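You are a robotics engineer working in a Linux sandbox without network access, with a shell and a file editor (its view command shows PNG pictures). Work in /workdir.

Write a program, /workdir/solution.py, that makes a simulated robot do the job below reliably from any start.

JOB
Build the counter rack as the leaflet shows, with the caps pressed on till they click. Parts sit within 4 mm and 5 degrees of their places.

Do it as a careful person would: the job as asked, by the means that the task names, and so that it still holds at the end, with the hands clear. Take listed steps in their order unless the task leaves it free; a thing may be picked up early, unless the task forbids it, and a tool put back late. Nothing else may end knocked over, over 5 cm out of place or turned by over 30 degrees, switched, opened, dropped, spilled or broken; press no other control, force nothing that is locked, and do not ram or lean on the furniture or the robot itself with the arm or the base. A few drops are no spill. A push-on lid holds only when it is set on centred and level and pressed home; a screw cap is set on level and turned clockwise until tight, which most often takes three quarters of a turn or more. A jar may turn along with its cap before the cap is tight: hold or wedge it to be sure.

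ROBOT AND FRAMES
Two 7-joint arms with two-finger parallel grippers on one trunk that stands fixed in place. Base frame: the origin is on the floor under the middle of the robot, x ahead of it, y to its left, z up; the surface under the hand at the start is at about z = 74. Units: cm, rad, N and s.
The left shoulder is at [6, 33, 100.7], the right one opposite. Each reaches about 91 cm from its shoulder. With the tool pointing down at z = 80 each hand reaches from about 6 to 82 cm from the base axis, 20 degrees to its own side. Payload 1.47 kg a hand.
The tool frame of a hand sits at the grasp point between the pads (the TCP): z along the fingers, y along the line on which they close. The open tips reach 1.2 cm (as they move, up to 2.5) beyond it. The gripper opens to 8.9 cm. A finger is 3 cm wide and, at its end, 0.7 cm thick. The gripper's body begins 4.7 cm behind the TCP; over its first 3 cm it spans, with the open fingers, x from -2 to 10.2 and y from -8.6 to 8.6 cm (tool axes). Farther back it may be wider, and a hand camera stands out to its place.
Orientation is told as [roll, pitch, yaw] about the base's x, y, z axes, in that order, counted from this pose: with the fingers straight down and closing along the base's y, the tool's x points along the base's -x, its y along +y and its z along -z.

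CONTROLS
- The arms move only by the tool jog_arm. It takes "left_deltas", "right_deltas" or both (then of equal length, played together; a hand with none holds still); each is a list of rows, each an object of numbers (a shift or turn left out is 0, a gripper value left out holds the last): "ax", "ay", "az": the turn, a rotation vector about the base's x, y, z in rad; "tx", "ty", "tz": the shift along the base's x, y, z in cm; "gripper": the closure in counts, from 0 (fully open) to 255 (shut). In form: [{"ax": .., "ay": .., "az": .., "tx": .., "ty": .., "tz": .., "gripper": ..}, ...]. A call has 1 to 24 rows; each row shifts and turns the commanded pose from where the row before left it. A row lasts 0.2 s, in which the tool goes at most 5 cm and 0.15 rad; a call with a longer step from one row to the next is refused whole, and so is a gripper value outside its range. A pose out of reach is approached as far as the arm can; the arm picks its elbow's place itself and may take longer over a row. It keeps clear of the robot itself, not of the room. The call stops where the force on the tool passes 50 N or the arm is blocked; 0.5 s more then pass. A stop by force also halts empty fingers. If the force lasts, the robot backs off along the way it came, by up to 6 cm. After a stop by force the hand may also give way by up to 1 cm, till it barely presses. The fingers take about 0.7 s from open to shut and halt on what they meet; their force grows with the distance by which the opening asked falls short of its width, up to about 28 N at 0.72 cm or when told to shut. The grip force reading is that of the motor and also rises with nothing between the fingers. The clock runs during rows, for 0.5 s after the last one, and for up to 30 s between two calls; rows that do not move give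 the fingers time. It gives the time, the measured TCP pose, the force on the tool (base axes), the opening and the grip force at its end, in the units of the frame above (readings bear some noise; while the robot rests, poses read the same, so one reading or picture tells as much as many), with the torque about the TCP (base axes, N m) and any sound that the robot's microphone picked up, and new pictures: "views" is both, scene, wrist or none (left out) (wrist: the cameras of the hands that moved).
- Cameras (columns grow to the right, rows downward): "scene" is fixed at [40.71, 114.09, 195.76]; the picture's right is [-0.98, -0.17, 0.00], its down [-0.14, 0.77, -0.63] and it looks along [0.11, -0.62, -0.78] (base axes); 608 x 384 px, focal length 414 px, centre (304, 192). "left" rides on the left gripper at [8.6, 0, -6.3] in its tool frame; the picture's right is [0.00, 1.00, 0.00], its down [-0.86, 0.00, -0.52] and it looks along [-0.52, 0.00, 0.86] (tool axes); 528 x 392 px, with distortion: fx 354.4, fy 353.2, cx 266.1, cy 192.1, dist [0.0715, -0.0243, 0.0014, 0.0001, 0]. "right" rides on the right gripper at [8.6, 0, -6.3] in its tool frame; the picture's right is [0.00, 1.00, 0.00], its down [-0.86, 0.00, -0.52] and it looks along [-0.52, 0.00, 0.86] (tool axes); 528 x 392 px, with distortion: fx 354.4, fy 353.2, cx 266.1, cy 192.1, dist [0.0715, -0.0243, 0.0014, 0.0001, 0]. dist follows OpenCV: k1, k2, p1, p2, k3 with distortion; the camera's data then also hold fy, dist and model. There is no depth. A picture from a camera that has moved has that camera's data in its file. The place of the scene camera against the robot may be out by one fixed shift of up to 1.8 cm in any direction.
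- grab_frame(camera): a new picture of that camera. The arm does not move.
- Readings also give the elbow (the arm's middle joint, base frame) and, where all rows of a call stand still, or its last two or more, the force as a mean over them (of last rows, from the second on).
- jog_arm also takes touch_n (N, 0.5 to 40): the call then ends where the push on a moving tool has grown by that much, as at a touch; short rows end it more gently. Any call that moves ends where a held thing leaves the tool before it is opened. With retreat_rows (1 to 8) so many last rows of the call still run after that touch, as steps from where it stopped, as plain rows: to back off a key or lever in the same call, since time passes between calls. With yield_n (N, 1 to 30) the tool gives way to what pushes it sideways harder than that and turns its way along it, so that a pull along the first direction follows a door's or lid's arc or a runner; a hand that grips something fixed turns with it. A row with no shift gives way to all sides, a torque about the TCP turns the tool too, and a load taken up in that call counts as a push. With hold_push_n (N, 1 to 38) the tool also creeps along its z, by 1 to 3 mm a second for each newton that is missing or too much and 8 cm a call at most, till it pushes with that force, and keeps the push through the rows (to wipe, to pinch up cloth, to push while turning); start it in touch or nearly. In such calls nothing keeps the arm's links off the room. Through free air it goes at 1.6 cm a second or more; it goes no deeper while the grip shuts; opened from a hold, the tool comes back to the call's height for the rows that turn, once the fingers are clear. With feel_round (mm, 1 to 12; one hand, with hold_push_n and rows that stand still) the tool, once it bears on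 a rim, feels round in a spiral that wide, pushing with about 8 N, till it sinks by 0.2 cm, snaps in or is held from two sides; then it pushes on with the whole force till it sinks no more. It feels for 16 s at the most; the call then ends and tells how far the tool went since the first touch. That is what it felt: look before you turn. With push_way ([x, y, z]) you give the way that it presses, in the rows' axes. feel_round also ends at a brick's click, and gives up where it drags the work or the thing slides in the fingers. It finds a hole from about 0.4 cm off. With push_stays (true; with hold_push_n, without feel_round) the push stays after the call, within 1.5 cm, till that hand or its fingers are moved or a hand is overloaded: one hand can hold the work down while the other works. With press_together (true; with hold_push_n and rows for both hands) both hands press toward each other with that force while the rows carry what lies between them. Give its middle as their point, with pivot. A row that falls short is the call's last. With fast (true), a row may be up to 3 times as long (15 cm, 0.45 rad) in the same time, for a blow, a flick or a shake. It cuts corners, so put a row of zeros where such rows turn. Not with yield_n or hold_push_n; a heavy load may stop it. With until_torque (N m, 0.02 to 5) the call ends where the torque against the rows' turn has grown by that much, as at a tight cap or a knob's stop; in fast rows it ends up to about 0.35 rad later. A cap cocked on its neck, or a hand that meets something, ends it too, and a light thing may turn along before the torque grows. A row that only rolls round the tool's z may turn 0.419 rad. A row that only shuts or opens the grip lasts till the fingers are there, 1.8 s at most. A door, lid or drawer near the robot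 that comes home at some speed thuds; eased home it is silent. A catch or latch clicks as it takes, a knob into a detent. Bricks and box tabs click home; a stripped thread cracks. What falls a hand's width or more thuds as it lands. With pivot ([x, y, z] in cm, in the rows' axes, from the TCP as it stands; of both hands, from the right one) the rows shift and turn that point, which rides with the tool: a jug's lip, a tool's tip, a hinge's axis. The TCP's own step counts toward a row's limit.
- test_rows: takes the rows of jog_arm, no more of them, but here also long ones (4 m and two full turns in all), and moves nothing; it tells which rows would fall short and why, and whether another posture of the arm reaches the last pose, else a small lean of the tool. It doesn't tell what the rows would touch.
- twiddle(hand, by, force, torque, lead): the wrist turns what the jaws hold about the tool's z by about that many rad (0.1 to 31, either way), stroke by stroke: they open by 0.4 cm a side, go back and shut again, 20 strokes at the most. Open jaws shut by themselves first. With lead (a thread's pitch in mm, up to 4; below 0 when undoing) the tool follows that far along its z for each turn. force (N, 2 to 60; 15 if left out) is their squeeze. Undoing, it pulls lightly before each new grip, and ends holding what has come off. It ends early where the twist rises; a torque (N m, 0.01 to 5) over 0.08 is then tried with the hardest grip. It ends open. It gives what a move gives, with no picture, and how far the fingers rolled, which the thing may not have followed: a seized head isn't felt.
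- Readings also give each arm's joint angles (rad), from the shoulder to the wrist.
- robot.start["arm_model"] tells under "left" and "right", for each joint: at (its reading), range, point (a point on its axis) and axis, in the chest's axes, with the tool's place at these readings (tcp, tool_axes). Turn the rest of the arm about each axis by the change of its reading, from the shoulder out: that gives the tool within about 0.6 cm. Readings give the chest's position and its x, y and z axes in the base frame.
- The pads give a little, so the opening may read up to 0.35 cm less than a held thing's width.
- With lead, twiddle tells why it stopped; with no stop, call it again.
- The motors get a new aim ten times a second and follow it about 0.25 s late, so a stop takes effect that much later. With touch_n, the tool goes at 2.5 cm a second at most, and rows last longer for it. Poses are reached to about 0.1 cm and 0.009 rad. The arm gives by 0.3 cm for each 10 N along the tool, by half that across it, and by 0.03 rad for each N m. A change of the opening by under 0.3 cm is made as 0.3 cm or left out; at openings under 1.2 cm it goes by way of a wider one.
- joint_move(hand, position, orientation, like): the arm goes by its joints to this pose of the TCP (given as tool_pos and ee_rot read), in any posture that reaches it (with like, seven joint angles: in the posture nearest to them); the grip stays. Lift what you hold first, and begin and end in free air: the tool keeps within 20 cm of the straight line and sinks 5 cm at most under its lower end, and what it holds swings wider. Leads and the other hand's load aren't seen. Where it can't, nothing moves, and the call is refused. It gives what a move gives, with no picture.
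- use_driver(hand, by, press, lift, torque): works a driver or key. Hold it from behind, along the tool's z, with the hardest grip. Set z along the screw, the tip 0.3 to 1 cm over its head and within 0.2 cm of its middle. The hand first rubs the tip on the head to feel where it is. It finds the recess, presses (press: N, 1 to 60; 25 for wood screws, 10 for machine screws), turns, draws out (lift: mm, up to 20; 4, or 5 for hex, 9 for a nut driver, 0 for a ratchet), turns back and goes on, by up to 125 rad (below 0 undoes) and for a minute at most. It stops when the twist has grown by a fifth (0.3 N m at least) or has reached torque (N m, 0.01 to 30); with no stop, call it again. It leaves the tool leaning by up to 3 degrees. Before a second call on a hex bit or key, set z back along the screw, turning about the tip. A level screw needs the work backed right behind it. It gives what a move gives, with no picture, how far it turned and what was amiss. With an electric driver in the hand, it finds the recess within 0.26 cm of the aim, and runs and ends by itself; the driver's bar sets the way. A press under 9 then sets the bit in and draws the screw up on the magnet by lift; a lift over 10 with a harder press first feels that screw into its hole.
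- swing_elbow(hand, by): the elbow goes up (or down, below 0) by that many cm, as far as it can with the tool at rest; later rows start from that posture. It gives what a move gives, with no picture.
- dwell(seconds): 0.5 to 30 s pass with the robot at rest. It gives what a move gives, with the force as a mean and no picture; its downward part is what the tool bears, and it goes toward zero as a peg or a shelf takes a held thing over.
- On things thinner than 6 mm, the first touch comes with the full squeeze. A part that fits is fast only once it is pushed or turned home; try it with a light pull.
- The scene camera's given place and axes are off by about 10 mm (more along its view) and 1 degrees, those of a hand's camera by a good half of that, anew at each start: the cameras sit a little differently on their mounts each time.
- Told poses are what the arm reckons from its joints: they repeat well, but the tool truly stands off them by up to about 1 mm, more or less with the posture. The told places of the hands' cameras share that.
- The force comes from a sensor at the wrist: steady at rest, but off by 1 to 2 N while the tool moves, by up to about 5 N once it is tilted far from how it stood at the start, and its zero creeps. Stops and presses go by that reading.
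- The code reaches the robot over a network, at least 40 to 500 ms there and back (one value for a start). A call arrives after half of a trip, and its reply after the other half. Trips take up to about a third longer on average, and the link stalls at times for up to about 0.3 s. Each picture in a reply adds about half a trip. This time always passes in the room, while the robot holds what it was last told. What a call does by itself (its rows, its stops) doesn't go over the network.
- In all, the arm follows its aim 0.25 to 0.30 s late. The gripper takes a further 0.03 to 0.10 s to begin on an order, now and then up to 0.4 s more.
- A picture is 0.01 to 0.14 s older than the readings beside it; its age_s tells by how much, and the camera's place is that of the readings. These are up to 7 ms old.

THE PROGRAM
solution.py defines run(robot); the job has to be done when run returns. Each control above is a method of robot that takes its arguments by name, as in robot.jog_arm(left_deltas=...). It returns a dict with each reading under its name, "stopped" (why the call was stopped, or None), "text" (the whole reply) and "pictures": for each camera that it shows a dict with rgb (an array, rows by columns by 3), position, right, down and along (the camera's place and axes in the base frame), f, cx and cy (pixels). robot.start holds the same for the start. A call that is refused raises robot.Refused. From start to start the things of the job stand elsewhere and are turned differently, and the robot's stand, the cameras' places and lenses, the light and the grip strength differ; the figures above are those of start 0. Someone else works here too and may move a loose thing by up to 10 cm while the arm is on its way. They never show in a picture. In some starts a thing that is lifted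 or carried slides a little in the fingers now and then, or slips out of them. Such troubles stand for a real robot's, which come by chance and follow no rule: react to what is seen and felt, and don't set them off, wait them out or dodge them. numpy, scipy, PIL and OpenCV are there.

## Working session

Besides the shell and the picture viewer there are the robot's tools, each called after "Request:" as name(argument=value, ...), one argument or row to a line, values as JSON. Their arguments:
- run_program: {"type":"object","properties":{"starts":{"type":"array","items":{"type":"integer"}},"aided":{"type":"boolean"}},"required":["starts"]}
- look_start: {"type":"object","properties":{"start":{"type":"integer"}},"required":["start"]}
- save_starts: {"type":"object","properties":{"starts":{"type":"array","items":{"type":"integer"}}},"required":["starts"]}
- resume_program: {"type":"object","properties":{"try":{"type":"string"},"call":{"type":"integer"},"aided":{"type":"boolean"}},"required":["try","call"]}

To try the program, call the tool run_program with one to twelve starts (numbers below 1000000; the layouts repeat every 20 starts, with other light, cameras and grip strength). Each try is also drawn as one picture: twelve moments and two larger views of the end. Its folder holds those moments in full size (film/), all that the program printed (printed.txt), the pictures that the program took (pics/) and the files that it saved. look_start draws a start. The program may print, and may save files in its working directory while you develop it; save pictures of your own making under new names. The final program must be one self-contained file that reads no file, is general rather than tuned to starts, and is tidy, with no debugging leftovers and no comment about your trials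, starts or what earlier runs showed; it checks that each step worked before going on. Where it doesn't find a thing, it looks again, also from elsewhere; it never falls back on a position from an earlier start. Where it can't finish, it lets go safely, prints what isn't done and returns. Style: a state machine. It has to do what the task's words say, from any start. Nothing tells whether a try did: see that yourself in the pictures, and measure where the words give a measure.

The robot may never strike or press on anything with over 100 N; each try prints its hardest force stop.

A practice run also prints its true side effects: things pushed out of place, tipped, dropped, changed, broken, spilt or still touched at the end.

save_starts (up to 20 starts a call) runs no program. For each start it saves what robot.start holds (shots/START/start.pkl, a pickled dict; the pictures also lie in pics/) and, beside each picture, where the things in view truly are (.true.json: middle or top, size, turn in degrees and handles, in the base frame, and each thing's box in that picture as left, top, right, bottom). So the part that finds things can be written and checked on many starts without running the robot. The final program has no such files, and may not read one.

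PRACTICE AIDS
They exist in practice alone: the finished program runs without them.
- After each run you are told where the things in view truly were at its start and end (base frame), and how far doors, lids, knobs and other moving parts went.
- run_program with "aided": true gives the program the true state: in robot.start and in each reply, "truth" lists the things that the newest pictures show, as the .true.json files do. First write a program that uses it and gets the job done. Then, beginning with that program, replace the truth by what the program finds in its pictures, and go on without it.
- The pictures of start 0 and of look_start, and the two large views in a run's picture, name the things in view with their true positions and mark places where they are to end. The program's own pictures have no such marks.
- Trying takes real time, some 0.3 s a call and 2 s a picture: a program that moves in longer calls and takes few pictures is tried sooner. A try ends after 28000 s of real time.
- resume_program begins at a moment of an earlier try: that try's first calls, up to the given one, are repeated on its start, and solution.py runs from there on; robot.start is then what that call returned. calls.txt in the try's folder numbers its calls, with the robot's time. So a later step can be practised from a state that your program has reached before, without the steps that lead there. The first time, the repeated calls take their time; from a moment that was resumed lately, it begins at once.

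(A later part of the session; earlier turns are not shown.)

View /workdir/tmp/a.png

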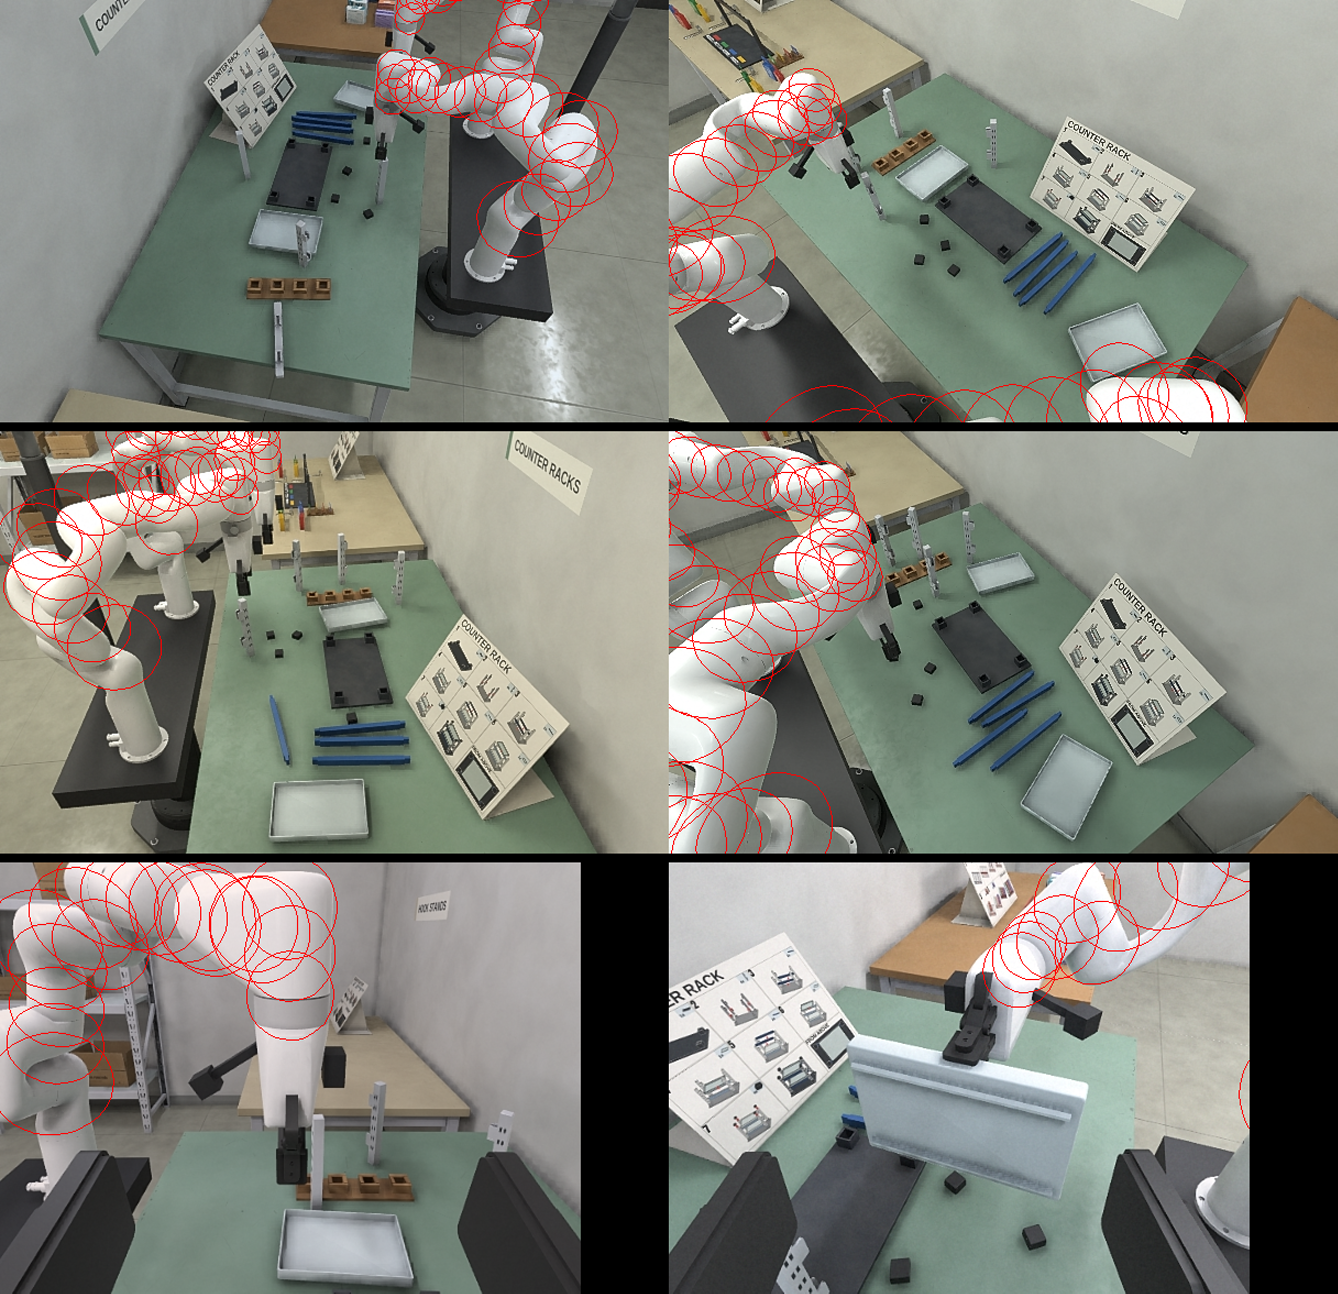

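```bash
cd /workdir; ls dev dev/src runs; wc -l dev/src/*.py; cat dev/src/00_head.py dev/src/10_geometry.py dev/src/20_kinematics.py
```

```text
dev:
base.py
build.py
common.py
exp_base.py
lib.py
src

dev/src:
00_head.py
10_geometry.py
20_kinematics.py
30_parts.py
35_hand.py
40_camera.py
45_fit.py
50_collision.py

runs:
002_start0
003_start0
004_start7
005_start7
   11 dev/src/00_head.py
   91 dev/src/10_geometry.py
  111 dev/src/20_kinematics.py
  129 dev/src/30_parts.py
   26 dev/src/35_hand.py
  109 dev/src/40_camera.py
  161 dev/src/45_fit.py
  126 dev/src/50_collision.py
  764 total
"""Builds the counter rack: uprights, lower beams, lower deck, upper beams, upper deck, caps.

Lengths are in cm, angles in rad and poses are 4 x 4 matrices in the robot's base frame.
"""
import itertools
import math
from collections import namedtuple

import cv2
import numpy as np
from scipy.spatial.transform import Rotation
# --------------------------------------------------------------------------------------
# Geometry
# --------------------------------------------------------------------------------------

X, Y, Z = np.eye(3)
DEG = math.pi / 180
TOOL_DOWN = np.diag([-1.0, 1.0, -1.0])


def norm(v):
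    return np.sqrt(dot(v, v))


def dot(a, b):
    return np.einsum("...i,...i->...", a, b)


def cross(a, b):
    return np.stack([a[..., 1] * b[..., 2] - a[..., 2] * b[..., 1],
                     a[..., 2] * b[..., 0] - a[..., 0] * b[..., 2],
                     a[..., 0] * b[..., 1] - a[..., 1] * b[..., 0]], -1)


def unit(v):
    v = np.asarray(v, float)
    return v / np.maximum(norm(v), 1e-12)[..., None]


def wrap(angle):
    return (angle + math.pi) % (2 * math.pi) - math.pi


def turn(vector):
    """Rotation matrix of a rotation vector."""
    return Rotation.from_rotvec(vector).as_matrix()


def turn_vector(matrix):
    return Rotation.from_matrix(matrix).as_rotvec()


def pose(position=(0, 0, 0), rotation=np.eye(3)):
    position, rotation = np.asarray(position, float), np.asarray(rotation, float)
    out = np.zeros(np.broadcast_shapes(position.shape[:-1], rotation.shape[:-2]) + (4, 4))
    out[..., :3, :3], out[..., :3, 3], out[..., 3, 3] = rotation, position, 1
    return out


def inverse(frame):
    back = np.swapaxes(frame[..., :3, :3], -1, -2)
    return pose(-(back @ frame[..., :3, 3:])[..., 0], back)


def apply(frame, points):
    return np.asarray(points, float) @ frame[:3, :3].T + frame[:3, 3]


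def shifted(frame, shift):
    out = frame.copy()
    out[..., :3, 3] += shift
    return out


def turned(frame, vector, centre):
    """The frame after a turn about a point, both given in the base frame."""
    rotation = turn(vector)
    return pose(centre - rotation @ centre, rotation) @ frame


def difference(a, b):
    """Shift and rotation vector that take frame a to frame b."""
    return b[..., :3, 3] - a[..., :3, 3], turn_vector(b[..., :3, :3] @ np.swapaxes(a[..., :3, :3], -1, -2))


def between(a, b, share):
    shift, spin = difference(a, b)
    return pose(a[:3, 3] + share * shift, turn(share * spin) @ a[:3, :3])


def axes_from(approach, closing):
    """Tool rotation with z along the approach and y along the closing line."""
    approach, closing = np.broadcast_arrays(unit(approach), unit(closing))
    return np.stack([cross(closing, approach), closing, approach], -1)


def heading(angle):
    return np.stack([np.cos(angle), np.sin(angle), np.zeros_like(angle, float)], -1)


def yaw_of(vector):
    return np.arctan2(vector[..., 1], vector[..., 0])
# --------------------------------------------------------------------------------------
# Arm kinematics
# --------------------------------------------------------------------------------------

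def signed_angle(a, b, axis):
    return np.arctan2(dot(cross(a, b), axis), dot(a, b))


class Kinematics:
    """Forward and closed-form inverse kinematics of one arm, from the robot's own arm model."""

    def __init__(self, model, chest):
        self.zero = np.array(model["at"])
        self.low, self.high = np.array(model["range"]).T
        self.points = apply(chest, model["point"])
        self.axes = unit(np.array(model["axis"]) @ chest[:3, :3].T)
        tool_axes = Rotation.from_matrix(np.array(model["tool_axes"]).T).as_matrix()
        self.tool = chest @ pose(model["tcp"], tool_axes)
        self.skews = np.array([np.cross(np.eye(3), axis) for axis in self.axes])
        self.shoulder, elbow, wrist = self.points[[0, 3, 4]]
        self.upper, self.fore = norm(elbow - self.shoulder), norm(wrist - elbow)
        self.upper_lean = signed_angle(elbow - self.shoulder, self.axes[2], self.axes[3])
        self.fore_lean = signed_angle(wrist - elbow, self.axes[4], self.axes[3])
        self.bend = np.sign(signed_angle(elbow - self.shoulder, wrist - elbow, self.axes[3]))
        self.wrist_in_tool = apply(inverse(self.tool), wrist)
        self.axes_in_tool = self.axes[5:] @ self.tool[:3, :3]
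        self.offset = self.zero - self.angles_between(self.axes, self.tool[:3, 1])

    @staticmethod
    def angles_between(axes, closing):
        """Each joint's angle, up to a constant, from the axes on either side of it."""
        before = np.concatenate([np.broadcast_to(X, axes[..., :1, :].shape), axes[..., :-1, :]], -2)
        after = np.concatenate([axes[..., 1:, :], closing[..., None, :]], -2)
        return signed_angle(before, after, axes)

    def frames(self, joints):
        """Points on the seven axes, the axes and the tool pose for each row of joint angles."""
        change = np.atleast_2d(joints) - self.zero
        count = len(change)
        sines, versines = np.sin(change)[..., None, None], 1 - np.cos(change)[..., None, None]
        steps = np.eye(3) + sines * self.skews + versines * (self.skews @ self.skews)
        points, axes = np.empty((count, 7, 3)), np.empty((count, 7, 3))
        rotation, point = np.broadcast_to(np.eye(3), (count, 3, 3)), self.points[0]
        links = np.diff(np.vstack([self.points, self.tool[:3, 3]]), axis=0)
        for k in range(7):
            rotation = rotation @ steps[:, k]
            points[:, k], axes[:, k] = point, rotation @ self.axes[k]
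            point = point + rotation @ links[k]
        return points, axes, pose(point, rotation @ self.tool[:3, :3])

    def forward(self, joints):
        return self.frames(joints)[2][0]

    def solve(self, tools, samples=60, margin=0.12):
        """All postures for the tool poses, sampled over the last joint: (pose index, joints)."""
        tools = tools.reshape(-1, 4, 4)
        last = np.linspace(self.low[6] + margin, self.high[6] - margin, samples)
        back = turn(np.outer(self.zero[6] - last, self.axes_in_tool[1]))
        rotations = tools[:, :3, :3]
        spans = (np.einsum("nij,kj->nki", rotations, back @ self.wrist_in_tool)
                 + (tools[:, :3, 3] - self.shoulder)[:, None])
        lengths = norm(spans)
        index, sample = np.nonzero((lengths < self.upper + self.fore - 0.02) & (lengths > 15))
        length = lengths[index, sample]
        line = spans[index, sample] / length[:, None]
        axis6 = np.einsum("nij,nj->ni", rotations[index], (back @ self.axes_in_tool[0])[sample])
        spread = self.upper ** 2 - self.fore ** 2
        upper = self.upper_lean - self.bend * np.arccos((length ** 2 + spread) / (2 * length * self.upper))
        fore = self.fore_lean + self.bend * np.arccos((length ** 2 - spread) / (2 * length * self.fore))
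        along = dot(axis6, line)
        share = -along / (np.tan(fore) * np.sqrt(np.maximum(1 - along ** 2, 1e-9)))
        keep = np.tile(np.nonzero(np.abs(share) < 1)[0], 4)
        index, line, axis6, upper, fore, share = (v[keep] for v in (index, line, axis6, upper, fore, share))
        swivel, flip = np.repeat([[1, 1], [1, -1], [-1, 1], [-1, -1]], len(keep) // 4, 0).T
        across = unit(axis6 - along[keep, None] * line)
        side = share[:, None] * across + (swivel * np.sqrt(1 - share ** 2))[:, None] * cross(line, across)
        axes = np.empty((len(keep), 7, 3))
        axes[:, 0] = self.axes[0]
        axes[:, 2] = np.cos(upper)[:, None] * line + np.sin(upper)[:, None] * side
        axes[:, 1] = flip[:, None] * unit(cross(axes[:, 0], axes[:, 2]))
        axes[:, 3] = cross(line, side)
        axes[:, 4] = np.cos(fore)[:, None] * line + np.sin(fore)[:, None] * side
        axes[:, 5] = axis6
        axes[:, 6] = rotations[index] @ self.axes_in_tool[1]
        middle = (self.low + self.high) / 2
        joints = middle + wrap(self.angles_between(axes, rotations[index, :, 1]) + self.offset - middle)
        good = self.slack(joints) > margin - 1e-3
        return index[good], joints[good]

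    def slack(self, joints):
        """Distance to the nearest joint limit."""
        return np.minimum(joints - self.low, self.high - joints).min(-1)

    def jacobian(self, joints, reach=30.0):
        """Tool poses and Jacobians, with shifts counted in units of the given reach."""
        points, axes, tools = self.frames(joints)
        linear = cross(axes, tools[:, None, :3, 3] - points) / reach
        return tools, np.concatenate([linear, axes], -1).transpose(0, 2, 1)

    def follow(self, joints, tools, rounds=3, reach=30.0):
        """The nearest postures that reach the tool poses, and by how much each falls short."""
        joints = np.array(joints, float, ndmin=2)
        for k in range(rounds + 1):
            now, jacobian = self.jacobian(joints, reach)
            shift, spin = difference(now, tools)
            error = np.concatenate([shift / reach, spin], -1)
            if k == rounds:
                return joints, norm(error) * reach
            transposed = jacobian.transpose(0, 2, 1)
            step = (transposed @ np.linalg.solve(jacobian @ transposed + 2e-4 * np.eye(6), error[..., None]))[..., 0]
            joints = joints + step / np.maximum(1, np.abs(step).max(-1, keepdims=True) / 0.4)
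```

```bash
cd /workdir; cat dev/src/30_parts.py dev/src/35_hand.py dev/src/40_camera.py
```

```text
# --------------------------------------------------------------------------------------
# The parts, as unions of boxes
# --------------------------------------------------------------------------------------

TABLE = 74.0
GREEN, BLUE, DARK, LIGHT, WOOD = range(5)
CORNERS = np.array(list(itertools.product((-1.0, 1.0), repeat=3)))


def span(x, y, z):
    """A box from its extent along each axis: a (low, high) pair, or a width about zero."""
    return [(-v / 2, v / 2) if np.isscalar(v) else (min(v), max(v)) for v in (x, y, z)]


def walls(outer, inner, z, centre=(0.0, 0.0)):
    """Four boxes round a rectangular opening."""
    (ox, oy), (ix, iy) = np.broadcast_to(outer, 2) / 2, np.broadcast_to(inner, 2) / 2
    boxes = [span((s * ix, s * ox), 2 * oy, z) for s in (-1, 1)] + [span(2 * ix, (s * iy, s * oy), z) for s in (-1, 1)]
    return list(np.array(boxes) + np.array([*centre, 0.0])[:, None])


class Shape:
    """Boxes to look at, coarser boxes to keep clear of, and sample points on the edges."""

    def __init__(self, name, colour, boxes, hull=None, bevel=0.0, slots=(), symmetry=((0, 0, 0),)):
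        self.name, self.colour, self.bevel = name, colour, bevel
        self.boxes = np.array(boxes, float)
        self.hull = self.boxes if hull is None else np.array(hull, float)
        self.bounds = np.stack([self.boxes[:, :, 0].min(0), self.boxes[:, :, 1].max(0)], -1)
        self.middle = self.bounds.mean(1)
        self.corners = (self.hull.mean(2)[:, None] + CORNERS * np.diff(self.hull)[:, None, :, 0] / 2).reshape(-1, 3)
        self.symmetry = [turned(pose(), np.array(v, float), self.middle) for v in symmetry]
        samples = [*self.edge_samples(), *self.slot_samples(slots)]
        self.points, self.normals, self.owner = (np.array(column) for column in zip(*samples))
        self.printed = self.owner < 0
        self.tangents = cross(self.normals[:, 0], self.normals[:, 1])

    def contains(self, points):
        inside = (points[:, None] > self.boxes[..., 0]) & (points[:, None] < self.boxes[..., 1])
        return inside.all(2).any(1)

    def edge_samples(self):
        """Points on the outward edges of the union, with the normals of the two faces there."""
        for (number, box), axis, sides in itertools.product(enumerate(self.boxes), range(3), np.ndindex(2, 2)):
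            length = box[axis, 1] - box[axis, 0]
            if length < 0.45:
                continue
            count = int(np.clip(round(2.2 * math.sqrt(length) + 0.3 * length), 2, 18))
            line, faces = np.empty((count, 3)), np.zeros((2, 3))
            line[:, axis] = box[axis, 0] + length * (np.arange(count) + 0.5) / count
            for k, side in enumerate(sides):
                other = (axis + 1 + k) % 3
                line[:, other], faces[k, other] = box[other, side], 2 * side - 1
            probes = [faces[0] + faces[1], faces[0] - faces[1], faces[1] - faces[0]]
            for point in line[~np.any([self.contains(line + 0.02 * probe) for probe in probes], 0)]:
                yield point, faces, number

    @staticmethod
    def slot_samples(slots):
        """Points round the dark slots, with the face's normal and the way out of the slot."""
        for centre, way in itertools.product(slots, (X, -X, Z, -Z)):
            yield centre + way * (0.2, 0, 0.5), np.array([Y * np.sign(centre[1]), way]), -1


HALF_TURNS = ((0, 0, 0), (0, 0, math.pi))

PLATE, SOCKET_TOP = 1.2, 3.8
SOCKETS = [(x, y) for x in (-13.5, 13.5) for y in (-6.5, 6.5)]
PLINTH = Shape(
    "plinth", DARK,
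    [span(32, 18, (0, PLATE))]
    + [b for s in SOCKETS for b in walls(2.9, 2.1, (PLATE, 3.55), s) + walls(2.9, 2.5, (3.55, SOCKET_TOP), s)],
    hull=[span(32, 18, (0, PLATE))] + [span((x - 1.45, x + 1.45), (y - 1.45, y + 1.45), (PLATE, SOCKET_TOP))
                                       for x, y in SOCKETS],
    bevel=0.04, symmetry=HALF_TURNS)

POST, POST_HEIGHT = 2.0, 21.5
POCKET_FLOORS, POCKET_DEPTH = (5.1, 15.6), 2.8
UPRIGHT = Shape(
    "upright", LIGHT,
    [span(POST, POST, (0, POST_HEIGHT - 0.15)), span(1.7, 1.7, (POST_HEIGHT - 0.15, POST_HEIGHT))]
    + [span((1, 2.4), 0.86, (z - 0.5, z)) for z in POCKET_FLOORS]
    + [span((1, 2.4), (s * 0.43, s * 0.84), (z - 0.5, z + 2.55)) for z in POCKET_FLOORS for s in (-1, 1)]
    + [span((1, 2.2), (s * 0.68, s * 0.84), (z + 2.55, z + POCKET_DEPTH)) for z in POCKET_FLOORS for s in (-1, 1)],
    hull=[span(POST, POST, (0, POST_HEIGHT))] + [span((1, 2.4), 1.7, (z - 0.5, z + POCKET_DEPTH)) for z in POCKET_FLOORS],
    slots=[np.array([x, y, 4.6 + 2.7 * k]) for x in (-0.37, 0.37) for y in (-1, 1) for k in range(6)])

TONGUE_DROP, BEAM_TOP = 0.9, 1.1
BEAM = Shape(
    "beam", BLUE,
    [span(21.95, 1.4, 2 * BEAM_TOP)] + [span((s * 10.975, s * 12.4), 0.8, (-TONGUE_DROP, BEAM_TOP)) for s in (-1, 1)],
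    bevel=0.04, symmetry=HALF_TURNS)

RIB, DECK_TOP = 0.7, 2.8
DECK_TRAY = [span(21.6, 14.4, (RIB, RIB + 0.3))] + walls((21.6, 14.4), (21.0, 13.8), (RIB + 0.3, DECK_TOP))
DECK = Shape(
    "deck", LIGHT, DECK_TRAY + [span(20, (s * 5.25, s * 5.65), (0, RIB)) for s in (-1, 1)],
    hull=DECK_TRAY + [span(20, 11.3, (0, RIB))], bevel=0.12, symmetry=HALF_TURNS)

CAP_WIDTH, CAP_HEIGHT, CAP_DEPTH = 2.7, 1.8, 1.4
CAP = Shape(
    "cap", DARK,
    [span(CAP_WIDTH, CAP_WIDTH, (CAP_DEPTH, CAP_HEIGHT))] + walls(CAP_WIDTH, 2.1, (0, CAP_DEPTH)),
    hull=[span(CAP_WIDTH, CAP_WIDTH, (0, CAP_HEIGHT))], bevel=0.08,
    symmetry=[(0, 0, k * math.pi / 2) for k in range(4)])

HOLDER = Shape(
    "holder", WOOD,
    [span(25, 7, (0, 0.7))] + [b for x in (-9.6, -3.2, 3.2, 9.6) for b in walls(3.8, 2.3, (0.7, 3), (x, 0))],
    hull=[span(25, 7, (0, 0.7)), span(23, 3.8, (0.7, 3))], symmetry=HALF_TURNS)

LEAFLET_LEAN = 54 * DEG
LEAFLET = Shape("leaflet", LIGHT, [span((0, 32.5), 42, (-0.3, 0))], hull=[span((0, 32.5), 42, (-12, 0))])


class Part:
    """A thing in the room, where it is believed to be."""

    def __init__(self, shape, frame):
        self.shape, self.frame = shape, frame
        self.done = False

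    @property
    def centre(self):
        return apply(self.frame, self.shape.middle)

    @property
    def blocker(self):
        return self.frame, self.shape.boxes if self.shape is LEAFLET else self.shape.hull
# --------------------------------------------------------------------------------------
# The hand, as boxes in the tool frame
# --------------------------------------------------------------------------------------

FULL_OPENING = 8.89
CAMERA = pose((8.6, 0, -6.3), np.stack([Y, cross(unit((-0.5175, 0, 0.8557)), Y), unit((-0.5175, 0, 0.8557))], 1))
PALM = np.array([span((-2.4, 2.8), 10.5, (-8.0, -4.6)), span((-3.8, 3.8), 10.5, (-18.0, -8.0)),
                 span((-5.9, -3.3), 3.6, (-13.2, -8.3)), span((7.3, 11.2), 2.8, (-10.9, -6.2)),
                 span((3.6, 7.6), 1.2, (-13.5, -9.3))])


def tip_reach(opening):
    """How far the finger tips stand beyond the grasp point."""
    return math.sqrt(5.5 ** 2 - (opening / 2 - 0.9) ** 2) - 3.0


def finger_boxes(opening, widest=None):
    """Tips, fingers and knuckles, over the whole travel between two openings."""
    widest = opening if widest is None else widest
    inner, outer = opening / 2, widest / 2
    far, near = tip_reach(opening), tip_reach(widest)
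    elbow = 0.65 * widest / FULL_OPENING
    pieces = [(2.0, 0.72, (near - 0.8, far)), (2.9, 0.72, (near - 1.5, far - 0.7)),
              (3.2, 1.45, (near - 4.2, far - 1.4)), (2.9, 2.7, (near - 5.6, far - 3.9)),
              (2.0, 5.2 - 1.3 * elbow, (near - 7.6 - 4.6 * elbow, far - 5.3))]
    return np.array([span(width, (s * inner, s * (outer + thick)), z) for width, thick, z in pieces for s in (-1, 1)])
# --------------------------------------------------------------------------------------
# Pictures
# --------------------------------------------------------------------------------------

def ramp(value, low, high):
    return np.clip((value - low) / (high - low), 0, 1)


def sample(image, pixels):
    """Bilinear look-up at pixel places given as rows by columns by 2."""
    return cv2.remap(image, np.asarray(pixels, np.float32), None, cv2.INTER_LINEAR, borderMode=cv2.BORDER_REPLICATE)


def sample_any(image, pixels):
    flat = pixels.reshape(-1, 2)
    padded = np.zeros((-(-len(flat) // 256) * 256 + 256, 2), np.float32)
    padded[:len(flat)] = flat
    values = sample(image, padded.reshape(-1, 256, 2))
    return values.reshape((-1,) + image.shape[2:])[:len(flat)].reshape(pixels.shape[:-1] + image.shape[2:])


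class Camera:
    """What has been learnt about one hand camera: its mounting error and how it shows the table."""

    def __init__(self):
        self.mounting = pose()
        self.table_tone = np.array([0.14, 0.0, 4.9])

    def classify(self, rgb):
        """For each pixel, how much it looks green, blue, dark, light and wooden."""
        logs = np.log(cv2.GaussianBlur(rgb.astype(np.float32), (0, 0), 0.7) + 8)
        red, green, blue = cv2.split(logs)
        tone = cv2.merge([green - (red + blue) / 2, (blue - red) / 2, (red + green + blue) / 3])
        coarse = cv2.blur(tone, (5, 5))[::4, ::4].reshape(-1, 3)
        table = coarse[(coarse[:, 0] > 0.085) & (np.abs(coarse[:, 1]) < 0.16) & (coarse[:, 2] > 3.9)]
        if len(table) > 0.04 * len(coarse):
            self.table_tone = np.array([*np.median(table[:, :2], 0), np.percentile(table[:, 2], 55)])
        greenness, blueness, brightness = cv2.split(tone - self.table_tone.astype(np.float32))
        blue, wood = ramp(blueness, 0.12, 0.24), ramp(-blueness, 0.12, 0.22)
        green = (1 - blue - wood) * ramp(greenness / self.table_tone[0], -0.6, -0.3)
        plain = 1 - blue - wood - green
        light = plain * ramp(brightness, -0.48, -0.28)
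        return [layer.astype(np.float32) for layer in (green, blue, plain - light, light, wood)]


def pierces(start, ends, boxes):
    """Whether the lines from one start to the ends pass through any of the boxes."""
    rays = ends - start
    rays = np.where(np.abs(rays) < 1e-9, 1e-9, rays)[:, None]
    a, b = (boxes[:, :, 0] - start) / rays, (boxes[:, :, 1] - start) / rays
    enter, leave = np.minimum(a, b).max(2), np.maximum(a, b).min(2)
    return ((enter < leave) & (enter < 1) & (leave > 0)).any(1)


class Lens:
    """The geometry of a picture: where it was taken and how points project into it."""

    def __init__(self, told, focal, centre, distortion, size, camera, blockers=()):
        self.told, self.focal, self.centre, self.distortion, self.size = told, focal, centre, distortion, size
        self.camera, self.blockers = camera, list(blockers)

    @property
    def frame(self):
        return self.told @ self.camera.mounting

    def project(self, points):
        """Pixel places of points; points behind or far beside the camera land outside the picture."""
        local = apply(inverse(self.frame), points)
        depth = np.maximum(local[..., 2], 0.5)
        x, y = np.clip(local[..., 0] / depth, -3, 3), np.clip(local[..., 1] / depth, -3, 3)
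        k1, k2, p1, p2, k3 = self.distortion
        r2 = np.minimum(x * x + y * y, 1.2)
        gain = 1 + r2 * (k1 + r2 * (k2 + r2 * k3))
        pixels = np.stack([x * gain + 2 * p1 * x * y + p2 * (r2 + 2 * x * x),
                           y * gain + 2 * p2 * x * y + p1 * (r2 + 2 * y * y)], -1) * self.focal + self.centre
        return np.where(local[..., 2:] > 0.5, pixels, -5000.0)

    def holds(self, pixels, margin=2):
        return ((pixels > margin) & (pixels < self.size - 1 - margin)).all(-1)

    def unblocked(self, points, blockers=()):
        """Whether each point is in plain sight; a blocker is a frame with boxes in it."""
        eye = self.frame[:3, 3]
        free = np.ones(len(points), bool)
        if not len(points):
            return free
        middle = points.mean(0)
        ray, spread = middle - eye, norm(points - middle).max()
        for frame, boxes in [*self.blockers, *blockers]:
            low, high = boxes[:, :, 0].min(0), boxes[:, :, 1].max(0)
            offset = apply(frame, (low + high) / 2) - eye
            if norm(offset - np.clip(offset @ ray / (ray @ ray), 0, 1) * ray) < spread + norm(high - low) / 2:
                back = inverse(frame)
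                free[free] = ~pierces(apply(back, eye), apply(back, points[free]), boxes)
        return free


class View(Lens):
    """A picture with its colour classes."""

    def __init__(self, picture, camera, blockers=()):
        axes = np.stack([picture["right"], picture["down"], picture["along"]], 1)
        self.rgb = np.ascontiguousarray(np.asarray(picture["rgb"])[..., :3], np.float32)
        super().__init__(pose(picture["position"], Rotation.from_matrix(axes).as_matrix()),
                         np.array([picture["f"], picture.get("fy", picture["f"])]),
                         np.array([picture["cx"], picture["cy"]]) - 0.5,
                         np.array(picture.get("dist", np.zeros(5)), float),
                         np.array(self.rgb.shape[1::-1]), camera, blockers)
        self.classes = camera.classify(self.rgb)
```

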